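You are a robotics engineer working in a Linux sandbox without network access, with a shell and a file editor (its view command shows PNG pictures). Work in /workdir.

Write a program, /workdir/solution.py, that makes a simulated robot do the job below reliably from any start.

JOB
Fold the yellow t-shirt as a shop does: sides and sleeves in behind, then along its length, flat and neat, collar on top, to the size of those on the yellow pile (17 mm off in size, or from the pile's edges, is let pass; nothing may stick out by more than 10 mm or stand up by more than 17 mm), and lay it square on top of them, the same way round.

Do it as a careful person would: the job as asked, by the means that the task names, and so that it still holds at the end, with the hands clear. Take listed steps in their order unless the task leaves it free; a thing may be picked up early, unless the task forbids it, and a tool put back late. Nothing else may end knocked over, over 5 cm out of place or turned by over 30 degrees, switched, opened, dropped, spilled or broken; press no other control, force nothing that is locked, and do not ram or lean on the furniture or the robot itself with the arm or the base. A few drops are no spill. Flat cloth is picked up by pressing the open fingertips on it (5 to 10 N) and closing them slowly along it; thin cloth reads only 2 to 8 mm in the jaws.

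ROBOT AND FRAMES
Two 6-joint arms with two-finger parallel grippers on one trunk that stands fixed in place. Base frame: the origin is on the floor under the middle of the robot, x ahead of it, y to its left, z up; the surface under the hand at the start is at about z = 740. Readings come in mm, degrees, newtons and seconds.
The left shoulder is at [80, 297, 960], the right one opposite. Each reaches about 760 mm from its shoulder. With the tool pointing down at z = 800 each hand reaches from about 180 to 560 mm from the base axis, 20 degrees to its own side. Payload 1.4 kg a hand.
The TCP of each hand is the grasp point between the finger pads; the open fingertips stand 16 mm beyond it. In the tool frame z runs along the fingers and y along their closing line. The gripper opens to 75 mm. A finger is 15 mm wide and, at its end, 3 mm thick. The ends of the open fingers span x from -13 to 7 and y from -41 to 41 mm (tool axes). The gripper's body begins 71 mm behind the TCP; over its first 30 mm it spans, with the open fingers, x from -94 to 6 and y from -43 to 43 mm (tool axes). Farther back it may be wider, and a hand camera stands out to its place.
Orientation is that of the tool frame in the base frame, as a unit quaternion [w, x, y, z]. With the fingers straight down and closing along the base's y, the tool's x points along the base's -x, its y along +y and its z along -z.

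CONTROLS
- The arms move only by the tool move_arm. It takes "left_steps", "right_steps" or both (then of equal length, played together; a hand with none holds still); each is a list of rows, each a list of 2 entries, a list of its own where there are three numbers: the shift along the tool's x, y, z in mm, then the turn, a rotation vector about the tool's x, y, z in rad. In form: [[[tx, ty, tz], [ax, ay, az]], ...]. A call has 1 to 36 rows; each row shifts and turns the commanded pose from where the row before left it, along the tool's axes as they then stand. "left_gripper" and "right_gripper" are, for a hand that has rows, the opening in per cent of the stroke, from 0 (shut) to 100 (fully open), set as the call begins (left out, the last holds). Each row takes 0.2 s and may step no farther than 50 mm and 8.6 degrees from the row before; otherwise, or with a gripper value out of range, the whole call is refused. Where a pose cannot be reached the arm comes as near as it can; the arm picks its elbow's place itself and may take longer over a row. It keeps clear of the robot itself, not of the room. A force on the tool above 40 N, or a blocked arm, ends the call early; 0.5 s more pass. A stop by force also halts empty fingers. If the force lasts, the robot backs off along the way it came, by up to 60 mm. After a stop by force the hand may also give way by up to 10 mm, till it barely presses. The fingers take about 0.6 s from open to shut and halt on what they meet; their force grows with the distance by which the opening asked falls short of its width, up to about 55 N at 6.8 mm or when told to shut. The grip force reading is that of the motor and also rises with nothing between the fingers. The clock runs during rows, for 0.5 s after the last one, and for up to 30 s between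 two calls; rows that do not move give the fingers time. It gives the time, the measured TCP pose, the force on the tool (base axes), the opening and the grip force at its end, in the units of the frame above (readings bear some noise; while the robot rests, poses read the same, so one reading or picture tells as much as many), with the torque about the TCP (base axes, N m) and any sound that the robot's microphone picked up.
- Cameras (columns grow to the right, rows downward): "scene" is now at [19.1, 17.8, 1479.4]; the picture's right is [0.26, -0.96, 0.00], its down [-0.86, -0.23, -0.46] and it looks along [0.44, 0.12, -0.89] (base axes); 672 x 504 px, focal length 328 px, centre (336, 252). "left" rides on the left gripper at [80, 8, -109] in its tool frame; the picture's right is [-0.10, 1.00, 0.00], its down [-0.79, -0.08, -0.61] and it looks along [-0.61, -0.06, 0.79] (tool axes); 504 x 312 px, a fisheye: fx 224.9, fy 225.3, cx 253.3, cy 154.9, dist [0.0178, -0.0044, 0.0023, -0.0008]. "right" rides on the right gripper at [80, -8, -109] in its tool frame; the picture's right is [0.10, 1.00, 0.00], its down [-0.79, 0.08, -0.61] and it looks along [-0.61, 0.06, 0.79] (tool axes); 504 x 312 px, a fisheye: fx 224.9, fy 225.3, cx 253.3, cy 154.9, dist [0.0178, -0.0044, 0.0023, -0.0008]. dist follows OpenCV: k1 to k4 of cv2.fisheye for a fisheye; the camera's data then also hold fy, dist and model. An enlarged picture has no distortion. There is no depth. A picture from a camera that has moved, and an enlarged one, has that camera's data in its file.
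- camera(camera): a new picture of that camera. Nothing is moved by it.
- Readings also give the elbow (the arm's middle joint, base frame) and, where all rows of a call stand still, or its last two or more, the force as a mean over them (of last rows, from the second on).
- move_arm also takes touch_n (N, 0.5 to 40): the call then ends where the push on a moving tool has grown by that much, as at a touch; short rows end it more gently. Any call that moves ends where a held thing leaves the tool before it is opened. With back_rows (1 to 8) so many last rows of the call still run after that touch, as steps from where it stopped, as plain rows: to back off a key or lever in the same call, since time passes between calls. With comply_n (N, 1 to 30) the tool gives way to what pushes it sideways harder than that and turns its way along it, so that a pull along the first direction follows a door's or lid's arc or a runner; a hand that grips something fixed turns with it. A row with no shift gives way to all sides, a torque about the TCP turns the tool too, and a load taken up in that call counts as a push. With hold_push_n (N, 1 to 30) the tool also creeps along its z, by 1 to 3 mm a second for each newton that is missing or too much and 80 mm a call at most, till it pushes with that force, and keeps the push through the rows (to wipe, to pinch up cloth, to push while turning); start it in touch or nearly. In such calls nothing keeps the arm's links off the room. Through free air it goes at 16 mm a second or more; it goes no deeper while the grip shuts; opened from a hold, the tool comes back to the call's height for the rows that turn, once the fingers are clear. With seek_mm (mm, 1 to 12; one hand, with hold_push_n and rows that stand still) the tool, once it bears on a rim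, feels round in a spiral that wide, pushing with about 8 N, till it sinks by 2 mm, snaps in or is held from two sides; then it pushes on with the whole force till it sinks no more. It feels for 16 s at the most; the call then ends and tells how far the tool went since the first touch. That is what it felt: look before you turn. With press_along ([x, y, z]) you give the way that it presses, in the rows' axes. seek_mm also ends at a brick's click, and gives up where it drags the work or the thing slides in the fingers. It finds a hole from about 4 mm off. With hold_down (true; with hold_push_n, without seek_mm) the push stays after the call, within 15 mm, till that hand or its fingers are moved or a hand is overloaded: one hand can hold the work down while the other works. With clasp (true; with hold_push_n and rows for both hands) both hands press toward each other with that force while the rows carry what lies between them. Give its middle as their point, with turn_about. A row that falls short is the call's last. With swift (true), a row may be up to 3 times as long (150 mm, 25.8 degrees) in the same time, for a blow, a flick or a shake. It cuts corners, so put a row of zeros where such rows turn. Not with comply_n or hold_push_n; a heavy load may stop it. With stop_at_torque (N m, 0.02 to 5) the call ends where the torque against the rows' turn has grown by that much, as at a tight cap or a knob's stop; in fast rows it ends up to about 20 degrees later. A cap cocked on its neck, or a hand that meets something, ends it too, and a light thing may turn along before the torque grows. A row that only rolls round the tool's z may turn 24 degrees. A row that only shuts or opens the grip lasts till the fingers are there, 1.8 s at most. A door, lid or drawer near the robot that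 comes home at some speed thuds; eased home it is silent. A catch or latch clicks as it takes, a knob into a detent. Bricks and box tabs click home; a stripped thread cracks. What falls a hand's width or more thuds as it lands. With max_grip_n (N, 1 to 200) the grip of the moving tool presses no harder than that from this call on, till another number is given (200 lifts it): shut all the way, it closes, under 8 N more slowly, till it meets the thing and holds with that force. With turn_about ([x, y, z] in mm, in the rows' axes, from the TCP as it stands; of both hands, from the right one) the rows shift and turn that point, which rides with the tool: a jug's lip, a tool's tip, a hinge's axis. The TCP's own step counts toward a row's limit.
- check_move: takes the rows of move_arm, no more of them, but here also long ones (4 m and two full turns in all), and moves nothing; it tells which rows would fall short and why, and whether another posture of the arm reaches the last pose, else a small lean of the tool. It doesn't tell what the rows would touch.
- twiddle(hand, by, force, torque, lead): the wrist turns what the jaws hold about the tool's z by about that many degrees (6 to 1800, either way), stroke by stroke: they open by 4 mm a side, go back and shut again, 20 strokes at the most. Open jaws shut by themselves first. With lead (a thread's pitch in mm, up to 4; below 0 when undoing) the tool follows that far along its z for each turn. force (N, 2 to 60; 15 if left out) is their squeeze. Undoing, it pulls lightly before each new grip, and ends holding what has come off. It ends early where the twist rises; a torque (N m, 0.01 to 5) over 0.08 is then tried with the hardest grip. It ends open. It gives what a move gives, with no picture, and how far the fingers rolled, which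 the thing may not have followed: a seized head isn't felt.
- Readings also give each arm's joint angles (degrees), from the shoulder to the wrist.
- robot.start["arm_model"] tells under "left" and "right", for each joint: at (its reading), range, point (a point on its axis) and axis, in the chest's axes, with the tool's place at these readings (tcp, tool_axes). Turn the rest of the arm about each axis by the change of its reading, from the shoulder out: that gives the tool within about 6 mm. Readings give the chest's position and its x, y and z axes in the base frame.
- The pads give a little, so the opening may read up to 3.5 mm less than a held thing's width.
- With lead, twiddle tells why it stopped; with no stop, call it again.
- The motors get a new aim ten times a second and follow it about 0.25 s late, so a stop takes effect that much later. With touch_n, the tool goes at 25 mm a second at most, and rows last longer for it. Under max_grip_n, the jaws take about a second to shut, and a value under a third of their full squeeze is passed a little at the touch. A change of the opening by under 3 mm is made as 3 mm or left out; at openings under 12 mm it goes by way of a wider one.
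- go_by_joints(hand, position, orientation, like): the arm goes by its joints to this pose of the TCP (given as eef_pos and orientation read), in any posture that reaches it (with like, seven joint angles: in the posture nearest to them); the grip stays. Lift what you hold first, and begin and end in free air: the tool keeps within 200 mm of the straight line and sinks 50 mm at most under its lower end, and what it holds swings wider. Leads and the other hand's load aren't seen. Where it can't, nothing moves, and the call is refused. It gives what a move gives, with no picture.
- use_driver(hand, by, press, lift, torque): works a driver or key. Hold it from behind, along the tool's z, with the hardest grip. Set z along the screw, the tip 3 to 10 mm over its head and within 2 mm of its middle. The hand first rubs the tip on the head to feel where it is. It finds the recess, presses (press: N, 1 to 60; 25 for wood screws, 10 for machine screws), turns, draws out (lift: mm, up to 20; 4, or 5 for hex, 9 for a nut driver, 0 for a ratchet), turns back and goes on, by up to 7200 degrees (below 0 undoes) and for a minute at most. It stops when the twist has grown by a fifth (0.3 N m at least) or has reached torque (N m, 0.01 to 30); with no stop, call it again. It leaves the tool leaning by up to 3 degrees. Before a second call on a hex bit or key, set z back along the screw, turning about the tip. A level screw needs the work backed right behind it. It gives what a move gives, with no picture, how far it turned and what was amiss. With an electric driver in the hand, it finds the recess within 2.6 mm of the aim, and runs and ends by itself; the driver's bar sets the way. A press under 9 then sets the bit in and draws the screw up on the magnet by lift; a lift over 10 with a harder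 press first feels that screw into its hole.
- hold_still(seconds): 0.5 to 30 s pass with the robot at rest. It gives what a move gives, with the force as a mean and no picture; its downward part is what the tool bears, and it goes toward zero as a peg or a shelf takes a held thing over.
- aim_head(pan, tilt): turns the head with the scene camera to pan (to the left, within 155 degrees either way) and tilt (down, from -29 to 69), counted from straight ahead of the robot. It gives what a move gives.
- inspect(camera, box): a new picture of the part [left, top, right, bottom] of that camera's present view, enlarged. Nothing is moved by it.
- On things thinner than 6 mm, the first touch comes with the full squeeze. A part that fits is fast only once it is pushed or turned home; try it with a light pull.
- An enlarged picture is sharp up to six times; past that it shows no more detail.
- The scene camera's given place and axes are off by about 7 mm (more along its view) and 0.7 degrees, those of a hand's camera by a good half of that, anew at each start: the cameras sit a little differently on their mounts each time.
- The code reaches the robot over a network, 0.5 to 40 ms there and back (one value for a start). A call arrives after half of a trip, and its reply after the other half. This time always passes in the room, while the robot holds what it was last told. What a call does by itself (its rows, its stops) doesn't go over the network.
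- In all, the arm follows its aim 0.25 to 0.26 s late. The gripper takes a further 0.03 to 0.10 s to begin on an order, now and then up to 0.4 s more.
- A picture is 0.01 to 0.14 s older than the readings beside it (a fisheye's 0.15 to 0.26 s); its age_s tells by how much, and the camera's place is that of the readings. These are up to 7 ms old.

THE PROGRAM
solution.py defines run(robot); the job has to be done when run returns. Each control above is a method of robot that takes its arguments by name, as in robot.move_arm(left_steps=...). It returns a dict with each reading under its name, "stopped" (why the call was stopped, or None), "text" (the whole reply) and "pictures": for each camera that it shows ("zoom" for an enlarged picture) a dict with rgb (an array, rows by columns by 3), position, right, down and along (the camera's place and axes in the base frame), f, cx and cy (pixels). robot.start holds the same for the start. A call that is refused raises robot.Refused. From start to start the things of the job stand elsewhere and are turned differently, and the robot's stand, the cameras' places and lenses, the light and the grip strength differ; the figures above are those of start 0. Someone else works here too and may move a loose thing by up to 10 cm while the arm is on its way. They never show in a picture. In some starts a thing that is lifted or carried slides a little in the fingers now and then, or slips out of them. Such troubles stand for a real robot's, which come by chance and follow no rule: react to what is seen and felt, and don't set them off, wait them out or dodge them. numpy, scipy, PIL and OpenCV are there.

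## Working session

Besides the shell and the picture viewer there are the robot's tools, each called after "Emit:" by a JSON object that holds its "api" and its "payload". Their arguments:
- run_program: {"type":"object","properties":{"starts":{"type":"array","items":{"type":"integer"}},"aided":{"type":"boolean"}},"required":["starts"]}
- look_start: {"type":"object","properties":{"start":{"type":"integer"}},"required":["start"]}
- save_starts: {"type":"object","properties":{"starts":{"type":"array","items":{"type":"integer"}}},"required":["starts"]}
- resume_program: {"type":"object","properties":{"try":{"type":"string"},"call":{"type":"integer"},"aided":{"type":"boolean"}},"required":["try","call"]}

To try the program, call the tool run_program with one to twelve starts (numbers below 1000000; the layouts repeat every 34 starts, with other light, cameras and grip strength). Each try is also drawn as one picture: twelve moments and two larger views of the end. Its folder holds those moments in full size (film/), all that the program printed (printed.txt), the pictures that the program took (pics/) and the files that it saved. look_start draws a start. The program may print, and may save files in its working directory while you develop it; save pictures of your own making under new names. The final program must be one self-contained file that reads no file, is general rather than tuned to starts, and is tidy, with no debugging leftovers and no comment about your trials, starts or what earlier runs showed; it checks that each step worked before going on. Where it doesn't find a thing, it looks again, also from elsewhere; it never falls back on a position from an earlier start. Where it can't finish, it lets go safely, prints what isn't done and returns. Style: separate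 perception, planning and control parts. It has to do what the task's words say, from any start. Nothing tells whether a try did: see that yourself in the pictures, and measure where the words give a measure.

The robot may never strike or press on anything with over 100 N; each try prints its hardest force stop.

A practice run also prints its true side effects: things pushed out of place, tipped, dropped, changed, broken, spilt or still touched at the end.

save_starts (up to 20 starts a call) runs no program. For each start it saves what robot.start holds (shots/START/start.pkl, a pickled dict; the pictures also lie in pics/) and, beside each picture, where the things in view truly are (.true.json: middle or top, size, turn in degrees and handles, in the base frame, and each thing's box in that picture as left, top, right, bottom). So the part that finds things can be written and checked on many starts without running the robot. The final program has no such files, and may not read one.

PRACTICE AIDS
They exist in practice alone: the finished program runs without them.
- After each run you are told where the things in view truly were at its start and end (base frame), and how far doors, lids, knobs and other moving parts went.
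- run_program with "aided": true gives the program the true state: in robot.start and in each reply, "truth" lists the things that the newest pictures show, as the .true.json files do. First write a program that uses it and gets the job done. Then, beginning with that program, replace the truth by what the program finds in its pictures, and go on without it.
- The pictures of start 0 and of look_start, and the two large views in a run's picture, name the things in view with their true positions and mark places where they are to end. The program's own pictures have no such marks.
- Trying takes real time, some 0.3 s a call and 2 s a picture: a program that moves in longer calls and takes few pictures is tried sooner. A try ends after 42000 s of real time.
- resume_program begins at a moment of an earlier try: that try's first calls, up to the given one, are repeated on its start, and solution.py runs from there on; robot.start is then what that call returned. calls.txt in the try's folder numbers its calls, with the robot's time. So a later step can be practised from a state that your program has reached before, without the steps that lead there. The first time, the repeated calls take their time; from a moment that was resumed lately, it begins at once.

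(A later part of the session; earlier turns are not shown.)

```bash
cd /workdir/dev; cat job11.py; cat p19.py
```

```text
PARK = {"left": Goal(np.array([150.0, 540, 1000]), 70, 10, slack=1), "right": Goal(np.array([90.0, -540, 1000]), -82, 10, slack=1)}
SIDE = {"left": 1, "right": -1}
def above(xy, z=0.0): return np.r_[xy, TABLE_Z + z]
def wrap(degrees): return (degrees + 180) % 360 - 180
def between(a, b, shift, turn, length=432):
    mid = a.at(length / 2, 0) + shift * (b.at(length / 2, 0) - a.at(length / 2, 0))
    return centred(mid, a.angle + turn * (b.angle - a.angle), length)
def half_outline(hem, shoulder):
    """face down, with the flap on the +v side folded in"""
    return np.vstack([[(0, hem), (418, shoulder)], OUTLINE[OUTLINE[:, 1] < 80][:-1], [(0, -164.5)]])
def trailing_angle(start, end, angle, length=240.0):
    """The way that a thing lies after its front was towed in a straight line."""
    way = bearing(end - start); off = np.radians(wrap(angle - way))
    return angle + np.degrees(2 * np.arctan(np.tan(off / 2) * np.exp(-np.linalg.norm(end - start) / length)) - off)

def turning_frames(start, end, pile, count=6, diagonal=-42.0):
    """The shirt's places while it is turned: it is shifted mostly along the held diagonal, and keeps off the pile."""
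    angles = np.linspace(start.angle, end.angle, count + 1)
    ease = [np.outer(direction(a), direction(a)) + 0.12 * np.eye(2) for a in (angles[1:] + angles[:-1]) / 2 + diagonal]
    middles = np.tile(start.at(216, 0), (count + 1, 1))
    first, rim = 0, along_outline(pile, 10)
    while first < count:
        pull = np.linalg.solve(sum(ease[first:]), end.at(216, 0) - middles[first])
        middles[first + 1] = middles[first] + ease[first] @ pull
        first += 1
        for _ in range(20 * (first < count)):
            if cKDTree(rim).query(centred(middles[first], angles[first], 432).at(*along_outline(OUTLINE, 10).T))[0].min() > 30: break
            middles[first, 1] += 6
    return [centred(middle, angle, 432) for middle, angle in zip(middles, angles)]
def arc_frame(start, end, share):
    """The frame that far along the one steady curve which leads from start to end."""
    turn = np.radians(wrap(end.angle - start.angle)); chord = end.origin - start.origin
    scale = share * np.sinc(share * turn / 2 / np.pi) / np.sinc(turn / 2 / np.pi)
    return Frame(start.origin + scale * np.linalg.norm(chord) * direction(bearing(chord) + np.degrees(turn) * (share - 1) / 2), start.angle + share * np.degrees(turn))
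def pull_point(start, end, v, middle=112.0):
    """Where along the line v the folded shirt has to be pulled to follow that curve."""
    turn = wrap(end.angle - start.angle); chord = end.at(middle, 0) - start.at(middle, 0)
    way = direction(bearing(chord) - start.angle - turn / 2); lever = 80 ** 2 * np.radians(turn) / np.linalg.norm(chord)
    return float(np.clip(middle + lever * way[1] + (v + lever * way[0]) * way[0] / way[1], 45, 160))


MIDDLE, SPREAD = 112.0, 80.0
def towed(frame, grip, path):
    """The folded shirt's frames while its point `grip` is drawn along the path."""
    lever, angle, frames = np.subtract(grip, (MIDDLE, 0)), frame.angle, [frame]
    for a, b in zip(path, path[1:]):
        arm, step = Frame((0, 0), angle).at(*lever), b - a
        angle += np.degrees((arm[0] * step[1] - arm[1] * step[0]) / (lever @ lever + SPREAD ** 2))
        frames.append(Frame(b - Frame((0, 0), angle).at(*grip), angle))
    return frames
def tow_route(start, end, grip, count=40):
    """Frames along the gently bowed pull that ends at the right angle, and the greatest and least side slip on its last part."""
    a, b = start.at(*grip), end.at(*grip); share = np.linspace(0, 1, count + 1)[:, None]
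    def path(bow): return a + share * (b - a) + 4 * bow * share * (1 - share) * direction(bearing(b - a) + 90)
    bows = np.linspace(70, -70, 15)
    bow = np.interp(0, [wrap(towed(start, grip, path(x))[-1].angle - end.angle) for x in bows], bows)
    frames, points = towed(start, grip, path(bow)), path(bow)
    slip = [wrap(bearing(q - p) - F.angle - bearing(np.subtract(grip, (MIDDLE, 0)))) for F, p, q in zip(frames, points, points[1:])]
    return frames, np.array(slip)
def clearance(a, b):
    """The gap between two folded shirts."""
    beyond = np.abs(b.local(along_outline(rect(a, 0, 225), 8)) - (MIDDLE, 0)) - (114, 94)
    return np.where(beyond.max(1) < 0, beyond.max(1), np.linalg.norm(np.maximum(beyond, 0), axis=1)).min()
def staging(start, end, grip, slip, gap):
    """Where the folded shirt has to lie to be drawn onto the pile by that point, with that much side slip."""
    lever = np.subtract(grip, (MIDDLE, 0)); frame = end
    while clearance(frame, end) < gap or min(clearance(arc_frame(start, frame, share), end) for share in (0.7, 0.8, 0.9)) < 14:
        hand = frame.at(*grip)
        frame = towed(frame, grip, [hand, hand - 5 * direction(frame.angle + bearing(lever) + slip)])[-1]
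    return frame
def plan_approach(start, end, base):
    """The corner to pull by, and where the folded shirt is first to be put (None if it lies well)."""
    def reach(frame, u): return np.linalg.norm(frame.at(u, -55) - base)
    plans = []
    for at, way, cost in ((50, -1, 0), (70, -1, 3), (158, 1, 4), (144, 1, 7.5)):
        grip = (at + 6 * way, -52)
        frames, slip = tow_route(start, end, grip); late = slip[len(slip) // 3:] * way
        if clearance(start, end) > 14 and abs(frames[-1].angle - end.angle) < 1:
            plans.append((cost - 3 + max(late.max() - 16, -late.min() - 10, np.abs(slip).max() - 28, 0) / 2, at, None))
        for slip in (0, 10, 20):
            for gap in (14, 40):
                frame = staging(start, end, grip, slip * way, gap); u = pull_point(start, frame, -55)
                plans.append((cost + (slip / 14) ** 2 + (gap < 20) + max(reach(frame, u) - 570, 0) / 15 + max(reach(frame, at) - 540, 0) / 15
                              + max(230 - rect(frame, 0, 225)[:, 0].min(), 0) / 10 + (u in (45, 160)), at, frame))
    return min(plans, key=lambda plan: plan[0])

class Job:
    def __init__(self, robot):
        self.robot, self.m = robot, Motion(robot)
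        robot.aim_head(pan=-10, tilt=60)
        self.scene = self.corners = self.slab = None
    def zoom(self, poly, z=750):
        px = self.scene.project(np.c_[poly, np.full(len(poly), z)])
        mid, half = (px.max(0) + px.min(0)) / 2, ((px.max(0) - px.min(0)) / 2 / (4, 3)).max() * np.array([4, 3])
        half = np.minimum(half, (336, 252)); mid = np.clip(mid, half, (672, 504) - half)
        r = self.robot.inspect(camera="scene", box=[int(x) for x in np.r_[mid - half, mid + half]])
        for t in r.get("truth", []):
            if "own_corners" in t and len(t["corners"]) == 4: self.corners = np.array(t["corners"], float)
            if "own_corners" not in t and "folded" in t["name"] and t["centre"][2] > 762: self.slab = np.array(t["centre"][:2], float), wrap(t["yaw"] + 90)
            if "own_corners" in t: note(f"  TRUTH top {t['top_z']} own {t['own_corners']} neck {t.get('neck')} corners {t['corners']}".replace(".0", ""))
            elif "folded" in t["name"]: note(f"  SLAB {t['centre']} {t['yaw'] + 90} tilt {t['tilt']}".replace(".0", ""))
        return Camera(r["pictures"]["zoom"])
    def look(self, poly=None, z=CLOTH_Z):
        self.m.travel(PARK)
        if poly is None:
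            self.scene = Camera(self.robot.camera(camera="scene")["pictures"]["scene"])
        self.view = View([self.scene] if poly is None else [self.zoom(poly)], z)
        return self.view
    def calibrate(self, hands, field, z=CLOTH_Z):
        for h in hands:
            cam = Camera(self.robot.camera(camera=h)["pictures"][h]); a = self.m.arms[h]
            a.learn_fingers(cam); a.learn_place(cam, self.view.grid, field, z)
    def cost(self, hand, goals):
        q, total = None, 0.0
        for goal in goals:
            q, miss = self.m.chains[hand].solve(goal, q); total += miss
        return total
    def best(self, hand, ways):
        costs = [self.cost(hand, way) for way in ways]; note(f"  costs {hand} {np.round(costs).astype(int)}")
        return ways[int(np.argmin(costs))]
    def press(self, goals, harder=0, load=7.0, learn=True):
        m = self.m; todo = goals
        for depth in (2, 7, 12, 17):
            m.glide([{h: g.but(-UP * depth) for h, g in todo.items()}], step=9.5)
            todo = {h: g for h, g in todo.items() if m.arms[h].force[2] < 5 and m.arms[h].tip[2] - g.tip[2] + depth < 5}
            if not todo: break
        m.bear({h: load + harder for h in goals})
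        weak = {h: load + harder for h in goals if m.arms[h].force[2] < 0.8 * load}
        if weak: note(f"  weak {list(weak)}"); m.bear(weak)
        state(m, f"press {depth}", goals)
        for h, g in goals.items():
            arm = m.arms[h]
            if learn and abs(arm.tip[2] - g.tip[2]) < 14:
                arm.learn_touch(max(g.tip[2] + 1, TABLE_Z + (arm.opening / 2 + 3) * abs(np.sin(np.radians(g.tilt)))), 2.5)
    def peek(self, h): self.robot.inspect(camera=h, box=[172, 110, 332, 230])
    def pinch(self, goals, field, opening=40, z=CLOTH_Z, deeper=None, show=(), scoop=None, least=None):
        m = self.m
        if field is not None:
            m.travel({h: g.but(UP * 70) for h, g in goals.items()}, opening, rest=2)
            self.calibrate(goals, field, z)
        todo, self.tries = dict(goals), {}
        for attempt in range(3):
            m.glide([{h: g.but(UP * 26) for h, g in todo.items()}], step=15, opening=opening + 8 * attempt)
            self.press(todo, 2 * attempt)
            for h in show:
                if h in todo: self.peek(h)
            self.tries.update({h: attempt for h in todo})
            if scoop and any(np.any(scoop[h]) for h in todo):
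                for h, g in todo.items(): m.arms[h].goal = replace(m.chains[h].goal(m.arms[h].q, g.heading), slack=g.slack, floor=g.floor)
                m.glide([{h: m.arms[h].goal.but(scoop[h]) for h in todo}], step=max(np.linalg.norm(scoop[h]) for h in todo) / 3 + 0.1, opening=0, rest=4, forces={h: -UP * 7 for h in todo})
            else: m.grip(todo, 0, max_grip_n=40)
            for h in show:
                if h in todo: self.peek(h)
            note("  landed " + str({h: ((m.arms[h].tip - goals[h].tip).round(1), m.arms[h].opening, m.arms[h].force[2]) for h in todo}))
            todo = {h: g.but(deeper[h] if deeper else 0) for h, g in todo.items() if not (least[h] if least and not attempt else 0.8) < m.arms[h].opening < 12}
            if not todo: return True
            note("  MISSED " + str(list(todo)))
            if attempt == 2: return False
            m.grip(todo, 26)
            m.glide([{h: g.but(UP * 48) for h, g in todo.items()}], step=20)
    def release(self, ways, opening=40):
        m = self.m
        state(m, "laid", ways)
        m.grip(ways, opening)
        m.glide([{h: m.arms[h].goal.but(w, slack=0.5) for h, w in ways.items()}], step=20)
    def turn(self, shape, F1, field, pile, lift):
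        m = self.m; F0 = shape.frame
        frames = turning_frames(F0, F1, pile); note(f"  middles {[F.at(216, 0).round().tolist() for F in frames]}")
        def way(heading, uv, lean):
            return [Goal(above(F.at(*uv), lift if i else 2), heading + F.angle - F0.angle, lean, slack=0.6 if i else 0) for i, F in enumerate(frames)]
        chosen = {}
        for h, holds, lean in (("left", [(30, 135)], 5), ("right", [(362, -165), (325, -205), (280, -185), (230, -135)], 20)):
            for hold in holds:
                uv = F0.local(shape.at(*hold))
                chosen[h] = self.best(h, [way(x, uv, lean)[::3] for x in range(-60, 141, 20)])
                if self.cost(h, chosen[h]) < 25: break
            note(f"  hold {h} {hold} heading {chosen[h][0].heading}")
        self.pinch({h: w[0] for h, w in chosen.items()}, field)
        ways = {h: way(w[0].heading, F0.local(m.arms[h].tip[:2]), w[0].lean) for h, w in chosen.items()}
        m.glide([{h: w[0].but(UP * lift) for h, w in ways.items()}] + [{h: w[i] for h, w in ways.items()} for i in range(1, len(frames))], step=25)
        self.release({h: UP * 55 for h in ways})
    def flip(self, shape, G, hem, shoulder, field, path, taut=16):
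        m = self.m; F = shape.frame
        spots = {"left": (26, -hem), "right": (394, -shoulder)}
        g = {h: Goal(above(shape.at(*spots[h]), 2), F.angle + 180, 12) for h in HANDS}
        self.pinch(g, field)
        span = np.linalg.norm((m.arms["left"].tip - m.arms["right"].tip)[:2]) + taut
        end = {"left": np.array([26, hem * 0.96]), "right": np.array([26 + span, shoulder * 0.97])}
        def line(back, z, slack=1.0, G=G):
            return {h: Goal(above(G.at(end[h][0], end[h][1] - back), z), G.angle + 180, 12, slack=slack) for h in HANDS}
        first = {h: g[h].but(np.r_[F.v * 20, 60], slack=.5) for h in HANDS}
        start, top = Frame(F.at(0, -2 * hem + 40), F.angle), Frame(G.at(0, -path[0][0]), G.angle)
        rise = [line(0, z, G=between(start, top, shift, turn)) for shift, turn, z in ((0.15, 0.1, 190), (0.5, 0.5, 310))]
        m.glide([first] + rise + [line(*path[0])], step=35)
        state(m, "top")
        m.glide([line(*p) for p in path[1:]] + [line(0, 14, .5)], step=25)
        self.release({h: np.r_[G.v * 12, 55] for h in g})
    def fold_over(self, shape, mask, widths, field, high, opening=42, inside=28):
        m = self.m; F = shape.frame
        u, v = side_edge(self.view, mask, F, 1, (10, 400)); far = line_fit(u, v); note(f"  far edge {v[::43]}")
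        line = [F.at(u, np.polyval(far, u) - w) for u, w in zip((0, 400), widths)]
        L = Frame(line[0], bearing(line[1] - line[0]))
        rim = {"left": (16, -164.5), "right": (322, -251)}
        held = {h: L.local(shape.at(*rim[h]) + F.v * inside) for h in HANDS}
        g = {h: Goal(above(L.at(held[h][0], held[h][1] - opening / 2), 2), F.angle + 180, 8, -2.5 * (h == "right")) for h in HANDS}
        self.pinch(g, field, opening, deeper={"left": np.r_[F.v * 4, 0], "right": np.r_[F.v * 10, 0]}, least={"left": 0.8, "right": 1.85})
        for h, more in (("left", 8), ("right", 14)): held[h][1] += more * self.tries[h]
        note(f"  held {held} got { {h: L.local(m.arms[h].tip[:2]) for h in g} }")
        view = View([self.zoom(rect(F, -60, 500, 300))]); keep("p", view, F)
        mask = view.blob(rect(F, 0, 400, 70)); moved = {h: 0.0 for h in HANDS}
        if mask is not None:
            u2, v2 = side_edge(view, mask & self.free, F, 1, (10, 400)); change = v2 - np.interp(u2, u, v); fine = np.abs(change) < 40
            note(f"  far edge moved {change[::43]}")
            if fine.sum() > 200: moved = {h: np.clip(np.polyval(line_fit(u2[fine], change[fine]), held[h][0]), -28, 5) for h in HANDS}
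        ends = {"left": 24, "right": high}
        def arc(share):
            goals = {}
            for h in HANDS:
                r = max(-held[h][1], 35); a = share * (np.pi - np.arcsin((ends[h] - 18) / r))
                z = ends[h] if share == 1 else max(8 + 10 * share + (0.8 + 0.2 * share ** 3) * r * np.sin(a), ends[h] + 5 if share > 0.5 else 0)
                v = -r * np.cos(a) - 3 * share + moved[h] - (opening / 2 + moved[h]) * (1 - share) ** 3
                goals[h] = replace(g[h], tip=above(L.at(held[h][0], v), z), slack=.4, tilt=0)
            return goals
        m.glide([arc(s) for s in (0.14, 0.32, 0.52, 0.72, 0.88, 1)], step=22)
        state(m, "laid")
        m._call({h: [[[0, 0, 0], [0, 0, 0]]] for h in HANDS}, None, left_gripper=66, right_gripper=90)
        m.glide([{h: m.arms[h].goal.but(np.r_[F.v * 12, 50], slack=0.5) for h in HANDS}], step=20)
    def fold_length(self, S, end, corners, mask, field, high, length, in_turn, inside=42, tilt=3, target=(220, -50)):
        m = self.m; opening = inside + 12
        ring = S.local(self.view.contour(mask)); model = np.c_[ring, outward_normals(ring, 5)][ring[:, 0] < 105][::2]
        lean = {"left": 33, "right": 25}
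        g = {h: Goal(above(S.at(corners[h][0] - inside + opening / 2, corners[h][1]), 3 + (h == "left")), wrap(S.angle + 90 * SIDE[h]), lean[h], {"left": 6, "right": -tilt}[h], slack=0.02, floor=TABLE_Z + 36 * (h == "right")) for h in HANDS}
        deeper = {h: np.r_[-S.u * 5 + S.v * SIDE[h] * 4, 0] for h in HANDS}
        if in_turn:
            self.pinch({"left": replace(g["left"], lean=16, tilt=5)}, field, opening, 746, deeper=deeper, show=["left"], scoop={"left": np.r_[-S.u * 9, -2]}); tries = self.tries
            m.glide([{"left": replace(g["left"], tip=m.arms["left"].tip + UP * 12, lean=35, tilt=3)}])
            self.pinch({"right": replace(g["right"], lean=23)}, field, opening, 746, deeper=deeper, show=["right"]); self.tries.update(tries)
        else: self.pinch(g, field, opening, 746, deeper=deeper, show=HANDS, scoop={"left": np.r_[-S.u * 14, -2], "right": np.zeros(3)})
        note(f"  corners {corners} got { {h: S.local(m.arms[h].tip[:2]) for h in g} }")
        spot = {h: corners[h][0] - {"left": 32 if in_turn else 27, "right": inside}[h] - 9 * self.tries[h] for h in g}; held = np.mean(list(spot.values()))
        def pair(F, u, z, rise, spread=4, slack=0.3, lean=0):
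            more = {h: (spot[h] - held) * direction(rise) for h in HANDS}
            return {h: replace(g[h], tip=above(F.at(u + more[h][0], corners[h][1] - SIDE[h] * spread), z + more[h][1]), slack=slack, tilt=lean * SIDE[h], heading=g[h].heading + F.angle - S.angle) for h in HANDS}
        lifted = S.at(held + 34, 0); route = [pair(S, held + 20, 30, 10, 1, lean=tilt), pair(S, held + 34, 150, 40, lean=tilt)]
        for share in (0.33, 0.67, 1):
            at = lifted + share * (np.array(target) - lifted); F = Frame(at, trailing_angle(lifted, at, S.angle))
            route.append(pair(F, 0, 150 + 35 * share, 50, lean=tilt))
        m.glide(route, step=22)
        state(m, "towed")
        guess = Frame(F.at(95 - held, 0), F.angle)
        view = View([self.zoom(rect(guess, -90, 260, 190))], 746)
        mask = view.blob(rect(guess, 0, 90, 70)); H = guess
        if mask is not None:
            H, share = follow_edges(view, mask & self.free, model, guess)
            note(f"  hem guess {guess.origin} {guess.angle:.1f} found {guess.local(H.origin)} {H.angle - guess.angle:.1f} share {share:.2f} hands {H.local(at)}")
            keep("t", view, guess, [H.at(*model[:, :2].T)[i:i + 1] for i in range(0, len(model), 2)], u=(-90, 300), v=(-160, 160))
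            if share < 0.35: H = guess
        fold = end - length; r = held - fold
        last = np.sqrt(r ** 2 - (high - 25) ** 2)
        m.glide([pair(H, H.local(at)[0] - 12, 184, 60), pair(H, fold + 40, 178, 85), pair(H, fold - 40, 165, 110), pair(H, fold - 0.62 * r, max(125, high + 30), 135), pair(H, fold - 0.9 * last, max(80, high + 12), 160), pair(H, fold - last, high, 180)], step=22)
        P = Frame(H.at(fold, 0), wrap(H.angle + 180))
        keep("l", View([self.zoom(rect(P, -60, 290, 200))]), P, [rect(P, 0, 225)], z=764, u=(-40, 255), v=(-150, 150))
        self.release({h: np.r_[-H.u * 10 - H.v * SIDE[h] * 12, 45] for h in g}, 68)
        return P
    def side_pinch(self, K, at, edge, field, tilt=14, scoop=14, opening=54, outside=11, lean=10):
        m = self.m; h = "right"; half = opening / 2 * np.cos(np.radians(tilt)); arm = m.arms[h]
        g = Goal(above(K.at(at, edge - outside + half), (opening / 2 + 3) * np.sin(np.radians(tilt))), K.angle, lean, tilt, floor=TABLE_Z + 36)
        m.travel({h: g.but(UP * 80)}, opening, rest=2)
        self.calibrate([h], field, 754)
        m.glide([{h: g.but(UP * 36)}], step=15)
        self.press({h: g}, learn=False)
        arm.goal = replace(g, tip=arm.tip); self.peek(h)
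        m.glide([{h: arm.goal.but(np.r_[K.v * scoop, 0.7 * (TABLE_Z + 2 - g.tip[2])])}], step=scoop / 4, opening=0, rest=3, forces={h: -UP * 7})
        state(m, "shut", [h]); self.peek(h)
        got = K.local(arm.tip[:2]); note(f"  got {got} edge {edge} at {at}")
        now = arm.chain.goal(arm.q, K.angle); self.clamp = now.heading - K.angle, now.lean
        return got
    def holding(self, F, grip, z, tilt):
        return {"right": Goal(above(F.at(*grip), z), F.angle + self.clamp[0], self.clamp[1], tilt, floor=TABLE_Z + 16, firm=1)}
    def let_go(self, F):
        m = self.m; m.grip(["right"], 30)
        m.glide([{"right": m.arms["right"].goal.but(np.r_[-F.v * out, up])} for out, up in ((10, 25), (48, 80))], step=18)
    def stage(self, K, S, edges, field):
        m = self.m; h = "right"; arm = m.arms[h]
        at = pull_point(K, S, -55); edge = float(np.interp(at, *edges["right"]))
        u, v = self.side_pinch(K, at, edge, field)[0], edge + 32
        span = np.linalg.norm(S.at(u, v) - K.at(u, v)); note(f"  stage at {at:.0f} got {u:.0f} span {span:.0f} turn {S.angle - K.angle:.0f} to {S.origin} {S.angle:.1f}")
        shares = np.linspace(0, 1, int(span / 24) + 2)[1:]
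        route = [self.holding(arc_frame(K, S, share), (u, v), 24 if share < 1 else 16, 18) for share in shares]
        m.glide([{h: arm.goal.but(UP * 20, tilt=16)}] + route, step=30); state(m, "staged", [h])
        self.let_go(S)
    def drag(self, K, at, length, edges, Q, mask, field, top, tilt, mark):
        m = self.m; h = "right"; arm = m.arms[h]; way = np.sign(at - MIDDLE)
        T = centred(Q.at(110, 0), Q.angle, length)
        before = self.corners
        edge = float(np.interp(at, *edges["right"]))
        got = self.side_pinch(K, at, edge, field)
        pull = np.array([got[0] + 6 * way, edge + 41]); lever = pull - (MIDDLE, 0)
        grip = got + ((-12, 5) if way < 0 else (3, -2))
        frames, slip = tow_route(K, centred(Q.at(110, 0), Q.angle - 2 * way, length), pull)
        table = np.array([(*F.at(*pull), F.angle) for F in frames]); gone = np.r_[0, np.cumsum(np.linalg.norm(np.diff(table[:, :2], axis=0), axis=1))]; span = gone[-1]
        note(f"  drag at {at:.0f} grip {grip} span {span:.0f} turn {T.angle - K.angle:.0f} slip {slip[::8]} end {frames[-1].angle - T.angle:.1f} T {T.origin} {T.angle:.1f} clamp {np.array(self.clamp)}")
        def place(left):
            x, y, angle = (np.interp(span - left, gone, c) for c in table.T)
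            return Frame((x, y) - Frame((0, 0), angle).at(*pull), angle)
        def height(left): return np.interp(left, (8, 20, 34, 52, 280, 320, 400), (58, 76, 96, top, top, 76, 24))
        def goal(left): return self.holding(place(left), grip, height(left), np.interp(height(left), (24, 58), (18, tilt)))
        def route(a, b): return [goal(left) for left in np.linspace(a, b, int((a - b) / 24) + 2)[1:]]
        shots = {}
        def shoot(tag):
            shots[tag] = dict(arm.true_camera(Camera(self.robot.camera(camera=h)["pictures"][h])).__dict__, tip=arm.tip, corners=self.corners, slab=self.slab)
            pickle.dump((shots, K.origin, K.angle, T.origin, T.angle, length, before), open("shots.pkl", "wb"))
        def check(tag, guess, z=810):
            state(m, tag, [h])
            camera = self.zoom(rect(T, -70, 300, 200), 800); P, score = mark.find(camera, guess, z)
            note(f"  PRINT {tag} {T.local(P.at(length / 2, 0)) - (length / 2, 0)} {P.angle - T.angle:.1f} score {score:.2f} grip in it {P.local(arm.tip[:2])} planned {guess.angle - T.angle:.1f}")
            keep(tag, View([camera]), Q, [rect(Q, -6, 223)], z=800, u=(-60, 280), v=(-150, 220)); shoot(tag)
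        def truth_error():
            """where the centre has to go and by what it has to turn (aided)"""
            if self.corners is None: return np.zeros(2), 0.0
            def ordered(c, angle): l = Frame(c.mean(0), angle).local(c); return c[np.argsort(np.arctan2(l[:, 1], l[:, 0]))]
            a, b = ordered(before[:, :2], K.angle), ordered(self.corners[:, :2], T.angle)
            box = bearing((a[1] - a[0]) + (a[2] - a[3]) + np.array([[0, 1], [-1, 0]]) @ ((a[3] - a[0]) + (a[2] - a[1])))
            use = [i for i in range(4) if i != (0 if way < 0 else 1)]; p, q = a[use] - a[use].mean(0), b[use] - b[use].mean(0)
            turn = np.degrees(np.arctan2((p[:, 0] * q[:, 1] - p[:, 1] * q[:, 0]).sum(), (p * q).sum()))
            centre = b[use].mean(0) + Frame((0, 0), turn).at(*(a.mean(0) + 7 * direction(box) - a[use].mean(0)))
            slab = self.slab or (Q.at(108, 0), Q.angle)
            shift, by = slab[0] - centre, wrap(slab[1] - box - turn); note(f"  TRUE ERROR {-Frame((0, 0), T.angle).local(shift)} {-by:.1f}")
            return shift, by
        m.glide([self.holding(K, grip, 18, tilt)], step=20, rest=1); shoot("ref")
        m.glide([goal(span - 8)] + route(span - 8, 90), step=30); check("b", place(75), 815)
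        m.glide(route(90, 52) + [goal(34), goal(20), goal(8)], step=25); check("d", T)
        F = place(8)
        for tag in "ef":
            shift, by = truth_error(); shift = shift * min(1, 30 / (np.linalg.norm(shift) + 1e-6))
            F = centred(F.at(length / 2, 0) + shift, F.angle + np.clip(1.2 * by, -14, 14), length)
            m.glide([self.holding(F, grip, 58, tilt)], step=8); check(tag, T)
        truth_error()
        self.let_go(T)
        self.truth_error = truth_error
        return T
    def survey(self, P, z, name):
        m = self.m; arm = m.arms["right"]; shots = []
        for dv in (45, -45):
            m.travel({"right": Goal(above(P.at(95, dv), z + 125), P.angle, -8, slack=0.6)}, 75, rest=2)
            camera = Camera(self.robot.camera(camera="right")["pictures"]["right"])
            px = arm.true_camera(camera).project(np.c_[along_outline(rect(P, -25, 255, 125), 20), np.full(len(along_outline(rect(P, -25, 255, 125), 20)), TABLE_Z + z)])
            box = [int(x) for x in np.r_[np.maximum(px.min(0), 0), np.minimum(px.max(0), (504, 312))]]
            try: r = self.robot.inspect(camera="right", box=box)
            except self.robot.Refused as e: note(f"  survey refused {e}"); continue
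            c = arm.true_camera(Camera(r["pictures"]["zoom"])); shots.append(dict(c.__dict__))
        pickle.dump((P.origin, P.angle, z, shots), open(f"survey_{name}.pkl", "wb"))

def run(robot):
    J = Job(robot); m = J.m
    view = J.look(); F, share = find_flat_shirt(view)
    Q, share = find_pile(view, F.at(*OUTLINE.T)); note(f"START {F.origin} {F.angle:.1f} pile {Q.at(108, 0)} {Q.angle:.1f}")
    J.free = view.grid.fill(rect(Q, -20, 235, 112)) == 0
    def shape_of(F, outline, name):
        view = J.look(rect(F, -60, 500, 300)); mask = view.blob(rect(F, 0, 400)) & J.free
        s = Shape(view.contour(mask), F, outline)
        note(f"{name}: shift {F.local(s.frame.origin)} {s.frame.angle - F.angle:.1f} share {s.share:.2f} strain {s.strain:.1f}")
        keep(name, view, s.frame, [s.at(*along_outline(outline, 10).T)])
        return s, mask, view.grid.distance(mask)
    def measure(F, length, z, name):
        view = J.look(rect(F, -60, length + 60, 200), z); mask = view.blob(rect(F, 0, length - 30)) & J.free
        S = square_up(view, mask, F, length)
        (ul, vl), (ur, vr) = side_edge(view, mask, S, 1, (10, length - 35)), side_edge(view, mask, S, -1, (10, length - 35))
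        ev, eu = end_edge(view, mask, S, 1, (-85, 85)); end = np.percentile(eu, 95); k = len(vl) // 9
        note(f"{name}: at {S.origin} {S.angle:.1f} shift {F.local(S.origin)} {S.angle - F.angle:.1f} left {vl[::k]} right {vr[::k]} end {end:.0f} {eu[::17]}")
        keep(name, view, S, [rect(S, 0, length)], z=z, u=(-40, length + 30), v=(-150, 150))
        return S, end, {"left": (ul, vl), "right": (ur, vr), "end": (ev, eu)}, mask, view.grid.distance(mask)
    path = [(362, 380), (362, 352), (300, 320), (215, 240), (45, 42)]
    lift, high3, top, tilt = 6, 55, 100, 24
    s, mask, field = shape_of(F, OUTLINE, "0")
    T = centred((np.clip(F.at(216, 0)[0], 470, 490), 165), -84, 432)
    J.turn(s, T, field, rect(Q, -6, 223), lift)
    s, mask, field = shape_of(T, OUTLINE, "1")
    hem, shoulder = 96, 99
    F = centred((530, 70), -135, 432)
    J.flip(s, Frame(F.at(0, -27), F.angle), hem, shoulder, field, path)
    s, mask, field = shape_of(F, half_outline(hem, shoulder), "2")
    J.fold_over(s, mask, (184, 188), field, 50)
    S, end, edges, mask, field = measure(s.frame, 430, 746, "3")
    S = Frame(S.origin, wrap(S.angle))
    corners = {}
    for h, name in (("left", "right"), ("right", "left")):
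        v = np.median(edges[name][1][-35:-5]) + {'left': 18, 'right': -17}[h]; corners[h] = (float(np.interp(v, *edges["end"])), float(v))
    K = J.fold_length(S, end, corners, mask, field, high3, 238, VAR % 2 == 1)
    K, end, edges, mask, field = measure(K, 225, 754, "5")
    Q, share = find_pile(View([J.zoom(rect(Q, -120, 350, 220))]), rect(K, 0, 225, 100)); note(f"PILE {Q.at(108, 0)} {Q.angle:.1f} share {share:.2f}")
    cost, at, S = plan_approach(K, centred(Q.at(110, 0), Q.angle, end), m.chains["right"].points[0][:2]); note(f"PLAN cost {cost:.1f} at {at} {S and (S.at(112, 0), round(S.angle))}")
    if S is not None:
        J.stage(K, S, edges, field)
        K, end, edges, mask, field = measure(S, 225, 754, "7")
    mark = Print(J.view.cameras[-1], K, 768)
    length = end
    T = J.drag(K, at, length, edges, Q, mask, field, top, tilt, mark)
    view = J.look(rect(Q, -100, 330, 200), 790)
    J.truth_error()
    P, score = mark.find(view.cameras[-1], T, 810)
    note(f"  PRINT end {T.local(P.at(length / 2, 0)) - (length / 2, 0)} {P.angle - T.angle:.1f} score {score:.2f}")
    keep("6", view, Q, [rect(Q, -6, 223)], z=795, u=(-60, 280), v=(-150, 150))
    J.survey(T, 62, "6"); m.travel(PARK)
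    state(m, "end")
```

```bash
cd /workdir/dev; cat f3.py; cat dbg.py; cat fake.py; cat /tmp/fk.sh; cat mk.sh
```

```text
# ---------------------------------------------------------------- planning: the ways of the cloth

SHIRT_LENGTH = 432.0
MIDDLE, SPREAD = 112.0, 80.0               # of the folded shirt: the u of its middle, and its radius of gyration
CORNER_GRIP = np.array([50.0, -70.0])      # where it is held to be drawn onto the pile
TAIL = np.array([200.0, 68.0])             # the point across from there, which trails behind
HOLD_OFFSET = np.array([-17.0, 9.0])       # the hanging cloth lies as if it were held this far from the pinch


def above(xy, height=0.0):
    return np.r_[xy, TABLE_Z + height]


def between(a, b, shift, turn):
    """The spread shirt's frame part of the way from a to b."""
    middle = a.at(SHIRT_LENGTH / 2, 0) + shift * (b.at(SHIRT_LENGTH / 2, 0) - a.at(SHIRT_LENGTH / 2, 0))
    return centred(middle, a.angle + turn * (b.angle - a.angle), SHIRT_LENGTH)


def turning_frames(start, end, pile, count=6, diagonal=-42.0):
    """The spread shirt's places while it is turned: it is shifted mostly along the held diagonal, clear of the pile."""
    angles = np.linspace(start.angle, end.angle, count + 1)
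    ease = [np.outer(direction(a), direction(a)) + 0.12 * np.eye(2) for a in (angles[1:] + angles[:-1]) / 2 + diagonal]
    middles = np.tile(start.at(SHIRT_LENGTH / 2, 0), (count + 1, 1))
    rim, edge = cKDTree(along_outline(pile, 10)), along_outline(OUTLINE, 10).T
    for i in range(1, count + 1):
        pull = np.linalg.solve(sum(ease[i - 1:]), end.at(SHIRT_LENGTH / 2, 0) - middles[i - 1])
        middles[i] = middles[i - 1] + ease[i - 1] @ pull
        for _ in range(20 * (i < count)):
            if rim.query(centred(middles[i], angles[i], SHIRT_LENGTH).at(*edge))[0].min() > 30:
                break
            middles[i, 1] += 6
    return [centred(middle, angle, SHIRT_LENGTH) for middle, angle in zip(middles, angles)]


def trailing_angle(start, end, angle, length=240.0):
    """The way that a thing lies after its front was towed in a straight line."""
    off = np.radians(wrap(angle - bearing(end - start)))
    return angle + np.degrees(2 * np.arctan(np.tan(off / 2) * np.exp(-np.linalg.norm(end - start) / length)) - off)


def arc_frame(start, end, share):
    """The frame that far along the one steady curve which leads from start to end."""
    turn, chord = wrap(end.angle - start.angle), end.origin - start.origin
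    length = share * np.linalg.norm(chord) * np.sinc(share * turn / 360) / np.sinc(turn / 360)
    return Frame(start.origin + length * direction(bearing(chord) + turn * (share - 1) / 2), start.angle + share * turn)


def pull_point(start, end, v=-55.0):
    """Where along the line v the folded shirt has to be pulled to follow that curve."""
    turn, chord = wrap(end.angle - start.angle), end.at(MIDDLE, 0) - start.at(MIDDLE, 0)
    way = direction(bearing(chord) - start.angle - turn / 2)
    lever = SPREAD ** 2 * np.radians(turn) / (np.linalg.norm(chord) + 1e-6)
    return float(np.clip(MIDDLE + lever * way[1] + (v + lever * way[0]) * way[0] / min(way[1], -0.05), 45, 160))


def gap_between(a, b):
    """The room between two folded shirts, below zero where they overlap."""
    beyond = np.abs(b.local(a.at(*FOLDED_RIM.T)) - (MIDDLE, 0)) - (PILE_LENGTH / 2, PILE_WIDTH / 2)
    return np.where(beyond.max(1) < 0, beyond.max(1), np.linalg.norm(np.maximum(beyond, 0), axis=1)).min()


class Tow:
    """Steers the folded shirt onto the pile by its lifted near right corner, the tail following like a trailer."""

    TOP, LOW = 100.0, 58.0       # heights of the hand over the table: on the way, and at the end
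    SHARES = np.linspace(0, 1, 25)
    BOWS = np.array([(a, b) for a in np.arange(-150, 151, 15.0) for b in np.arange(-180, 91, 10.0)])

    def __init__(self, end, grip, base):
        self.goal, self.tail_goal, self.base = end.at(*grip), end.at(*TAIL), base
        self.length, self.diagonal = np.linalg.norm(TAIL - grip), bearing(TAIL - grip)
        self.back = direction(end.angle + self.diagonal)

    def left(self, hand):
        return np.linalg.norm(hand - self.goal, axis=-1)

    def height(self, left):
        return np.interp(left, (10, 22, 36, 54, 54 + self.TOP - 99.9, 280, 330, 410), (self.LOW, 76, 96, 100, self.TOP, self.TOP, 76, 24))

    def trail(self, paths, tail, drift=True):
        """Where the tail is at each point of the hand's paths. The lifted corner turns the shirt a little on its own."""
        tails, left = [np.broadcast_to(tail, paths[:, 0].shape)], self.left(paths)
        rise = self.height(left) - np.interp(left, (15, 190), (52, -18))
        reach = np.sqrt(self.length ** 2 - rise ** 2)
        turns = drift * np.radians(np.interp(left[:, 1:], (170, 210), (-2.5, -12))) * np.linalg.norm(np.diff(paths, axis=1), axis=2) / reach[:, 1:]
        for i in range(1, paths.shape[1]):
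            way = tails[-1] - paths[:, i]
            angle = np.arctan2(way[:, 1], way[:, 0]) + turns[:, i - 1]
            distance = np.minimum(reach[:, i], np.linalg.norm(way, axis=1))
            tails.append(paths[:, i] + distance[:, None] * np.c_[np.cos(angle), np.sin(angle)])
        return np.stack(tails, 1)

    def steer(self, hand, tail):
        """The hand's path that best brings the tail to its place, and its cost."""
        s, chord = self.SHARES[:, None], self.goal - hand
        bows = self.BOWS * min(np.linalg.norm(chord) / 250, 1) ** 0.5
        offsets = 3 * s * (1 - s) * (bows[:, None, :1] * (1 - s) + bows[:, None, 1:] * s)
        paths = hand + s * chord + offsets * direction(bearing(chord) - 90)
        tails, steps = self.trail(paths, tail), np.diff(paths, axis=1)
        ahead = paths[:, :-1] - tails[:, :-1]
        slip = wrap(np.degrees(np.arctan2(steps[..., 1], steps[..., 0]) - np.arctan2(ahead[..., 1], ahead[..., 0])))
        allowed = np.interp(self.left(paths[:, 1:]), (10, 50), (5, 30))
        strain = ((slip + 8) / 22) ** 2 + (np.maximum(slip - allowed, 0) / 6) ** 2 + (np.maximum(-slip - 60, 0) / 6) ** 2
        overreach = np.maximum(np.linalg.norm(paths - self.base, axis=2).max(1) - 560, 0)
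        miss = (tails[:, -1] - self.tail_goal) @ (self.back[::-1] * (-1, 1))
        costs = (miss / 3.5) ** 2 + (strain * np.linalg.norm(steps, axis=2)).sum(1) / 150 + (overreach / 8) ** 2
        self.debug = miss[costs.argmin()], slip[costs.argmin(), ::4], bows[costs.argmin()], overreach[costs.argmin()]
        return paths[costs.argmin()], float(costs.min())

    def angles(self, path, tail):
        """How the hand is to turn along its path."""
        ways = self.trail(path[None], tail, drift=False)[0] - path
        angles = np.degrees(np.unwrap(np.arctan2(ways[:, 1], ways[:, 0])))
        return angles - self.diagonal + self.SHARES * (bearing(self.back) - angles[-1])


def plan_staging(start, end, base):
    """Where the folded shirt is to be put before it is drawn onto the pile; None if it lies well as it is."""
    tow = Tow(end, CORNER_GRIP + HOLD_OFFSET, base)

    def tow_cost(frame):
        return tow.steer(frame.at(*CORNER_GRIP), frame.at(*TAIL))[1]

    plans = [(tow_cost(start) - 3, None)] if gap_between(start, end) > 8 else []
    for turn in range(-10, 71, 10):
        for way in range(30, 101, 7):
            for distance in range(200, 400, 10):
                hand = tow.goal + distance * direction(end.angle + way)
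                frame = Frame(hand - Frame((0, 0), end.angle + turn).at(*CORNER_GRIP), end.angle + turn)
                if gap_between(frame, end) > 22 and all(gap_between(arc_frame(start, frame, share), end) > 14 for share in (0.7, 0.8, 0.9)):
                    at = pull_point(start, frame)
                    overreach = max(np.linalg.norm(frame.at(at, -55) - base) - 570, 0)
                    near_edge = max(230 - frame.rectangle(0, 225)[:, 0].min(), 0)
                    plans.append((tow_cost(frame) + (overreach / 12) ** 2 + near_edge / 10 + (at in (45, 160)), frame))
                    break
    return min(plans, key=lambda plan: plan[0])


def misfit(shift, turn):
    """How far the worst edge of the folded shirt lies from the pile's, if it is off by this shift and turn."""
    return np.abs(shift) + np.abs(np.radians(turn))[..., None] * (0.9 * PILE_WIDTH / 2, 0.9 * PILE_LENGTH / 2)


def plan_nudge(shift, turn):
    """The side, the place along it and the pull (u, v) that best undo this shift and turn, and the misfit then left."""
    plans = []
    lengths = np.arange(0, 61, 1.0)
    for side in (1, -1):
        for at in range(50, 176, 5):
            lever = np.array([at - MIDDLE, 60 * side])
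            for slant in np.linspace(0, 1, 6):
                way = direction(90 * side + slant * wrap(bearing(lever) - 90 * side))
                spin = (lever[0] * way[1] - lever[1] * way[0]) / SPREAD ** 2
                left = misfit(shift + lengths[:, None] * way, turn + np.degrees(spin * lengths))
                best = (np.linalg.norm(left, ord=4, axis=1) + 0.03 * lengths).argmin()
                pull = lengths[best] * (way + spin * lever[::-1] * (-1, 1))
                plans.append((np.linalg.norm(left[best], ord=4), side, at, pull, np.degrees(spin * lengths[best])))
    return min(plans, key=lambda plan: plan[0])

import os, time, pickle, json
_T0 = time.time()
START = int(os.getcwd().split("start")[-1].split("_")[0]) if "start" in os.path.basename(os.getcwd()) else 0
VAR = START // 34
np.set_printoptions(precision=1, suppress=True, linewidth=170)
def note(text):
    with open("log.txt", "a") as f: f.write(text + "\n")
def state(m, tag, hands=("left", "right")):
    s = f"[{tag}] t={m.reply['t']:.1f} real={time.time()-_T0:.0f} gap={m.clearance({}):.0f}"
    for h in hands:
        a = m.arms[h]; g = a.chain.goal(a.q, a.goal.heading)
        s += f"\n    {h[0]} tip={a.tip.round(1)} e={(a.tip-a.goal.tip).round(1)} h/l/t={g.heading:.0f}/{g.lean:.0f}/{g.tilt:.0f} F={a.force} o={a.opening}"
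    note(s)
def keep(name, view, frame, polys=(), z=745, u=(-60, 500), v=(-280, 280)):
    U, V = np.meshgrid(np.arange(u[1], u[0], -1.0), np.arange(v[1], v[0], -1.0), indexing="ij")
    px = view.cameras[-1].project(np.dstack([frame.at(U, V), np.full(U.shape, z)])).astype(np.float32)
    im = cv2.remap(view.cameras[-1].rgb, px[..., 0], px[..., 1], cv2.INTER_LINEAR)
    for poly in polys:
        l = frame.local(poly)
        for a, b in zip(l, np.roll(l, -1, 0)):
            for p in np.linspace(a, b, max(2, int(np.linalg.norm(a - b) / 6))): cv2.circle(im, (int(round(v[1] - p[1])), int(round(u[1] - p[0]))), 1, (0, 0, 255), -1)
    cv2.imwrite(f"top_{name}.png", im[..., ::-1])
def rect(frame, u0, u1, half=94.5): return frame.at(np.array([u0, u0, u1, u1], float), np.array([half, -half, -half, half]))
"""dry run: perfect arms, still pictures"""
import sys,os,pickle,json,numpy as np
os.makedirs('/tmp/fake_start'+sys.argv[1],exist_ok=True); os.chdir('/tmp/fake_start'+sys.argv[1]); open('log.txt','w')
exec(open('/workdir/solution.py').read())
s=int(sys.argv[1])%34
class R:
    class Refused(Exception): pass
    def __init__(self):
        self.start=pickle.load(open(f'/workdir/shots/{s}/start.pkl','rb')); self.r=dict(self.start); self.r['stopped']=None
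        self.r['truth']=json.load(open(f'/workdir/shots/{s}/pics/000_scene.true.json'))['things']
        self.C={h:Chain(self.start,h) for h in HANDS}; self.q={h:self.C[h].zero.copy() for h in HANDS}; self.cmd={h:(self.C[h].tcp,self.C[h].tool) for h in HANDS}
    def aim_head(self,**k): return self.r
    def hold_still(self,**k): return self.r
    def camera(self,camera): return self.r
    def inspect(self,camera,box): return dict(self.r,pictures={'zoom':self.r['pictures']['scene']})
    def move_arm(self,**k):
        self.n=getattr(self,"n",0)+1
        for h in HANDS:
            if h+'_steps' not in k: continue
            assert len(k[h+'_steps'])<=36
            for sh,tu in k[h+'_steps']:
                assert np.linalg.norm(sh)<=50 and np.linalg.norm(tu)<=.15
                p,T=self.cmd[h]; self.cmd[h]=p,T=p+T@sh,T@Rot.from_rotvec(tu).as_matrix()
                for _ in range(4):
                    a,A,pts,ax=self.C[h].forward(self.q[h]); Jm=np.vstack([cross(ax,a-pts).T,ax.T*100])
                    self.q[h]=self.q[h]+np.linalg.solve(Jm.T@Jm+np.eye(6),Jm.T@np.r_[p-a,100*Rot.from_matrix(T@A.T).as_rotvec()])
            a,A,_,_=self.C[h].forward(self.q[h]); d=np.degrees(self.q[h])
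            self.r[h+'_joint angles']=[d[0],d[1],0,*d[2:]]; self.r[h+'_eef_pos']=a; x=Rot.from_matrix(A).as_quat(); self.r[h+'_orientation']=[x[3],*x[:3]]
            if h+'_gripper' in k: self.r[h+'_opening']=max(k[h+'_gripper']*.75,2.5)
            n=len(k[h+'_steps'])
        self.r['t']+=n*.2+.5
        return dict(self.r)
FRICTION=FRICTION*0
Arm.learn_place=lambda *a,**k:True; Arm.learn_fingers=lambda *a,**k:None

_n=[0]; _S=Shape
class Shape:
    share=1.;strain=0.
    def __init__(self,edge,frame,outline): self.frame=frame
    def at(self,u,v): return self.frame.at(u,v)
def side_edge(view,mask,frame,side,r): u=np.arange(*r,dtype=float); return u,np.full(len(u),90.*side)
def square_up(view,mask,frame,length): _n[0]=length; return frame
def end_edge(view,mask,frame,end,r): v=np.arange(*r,dtype=float); return v,np.full(len(v),float(_n[0]) if end>0 else 0.)
def fit_box(view,mask,frame): return frame,229,189
View.blob=lambda self,near,z=None: self.grid.fill(near)>0
_r=R(); _t=_r.r['truth']; _Q=[centred(_t[1]['centre'][:2],_t[1]['yaw']+90,229) if len(_t)>1 else centred((409,-442),-17,229)]
find_pile=lambda view,other:(_Q[0],1.0)
Job.press=lambda self,goals,*a,**k: self.m.glide([goals])
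follow_edges=lambda view,mask,model,guess,*a:(guess,1.0)
class Print:
    def __init__(self,*a): pass
    def find(self,camera,guess,z): return guess,1.0
os.environ["FAKE"]="1"
run(_r); print('t',_r.r['t'])
#!/bin/sh
cd /workdir/dev
for s in "$@"; do echo "== $s"; python3 fake.py $s 2>&1 | tail -3; grep -E "hard|drag at|PLAN|stage at|travel|SHORT|^[0-9]:" /tmp/fake_start$s/log.txt | sed -E 's/^([0-9]:).*/\1/' | cut -c1-200; done
#!/bin/sh
cd /workdir/dev; cat head.py per.py kin.py ctl.py dbg.py "$@" > ../solution.py; python3 -m py_compile ../solution.py
```

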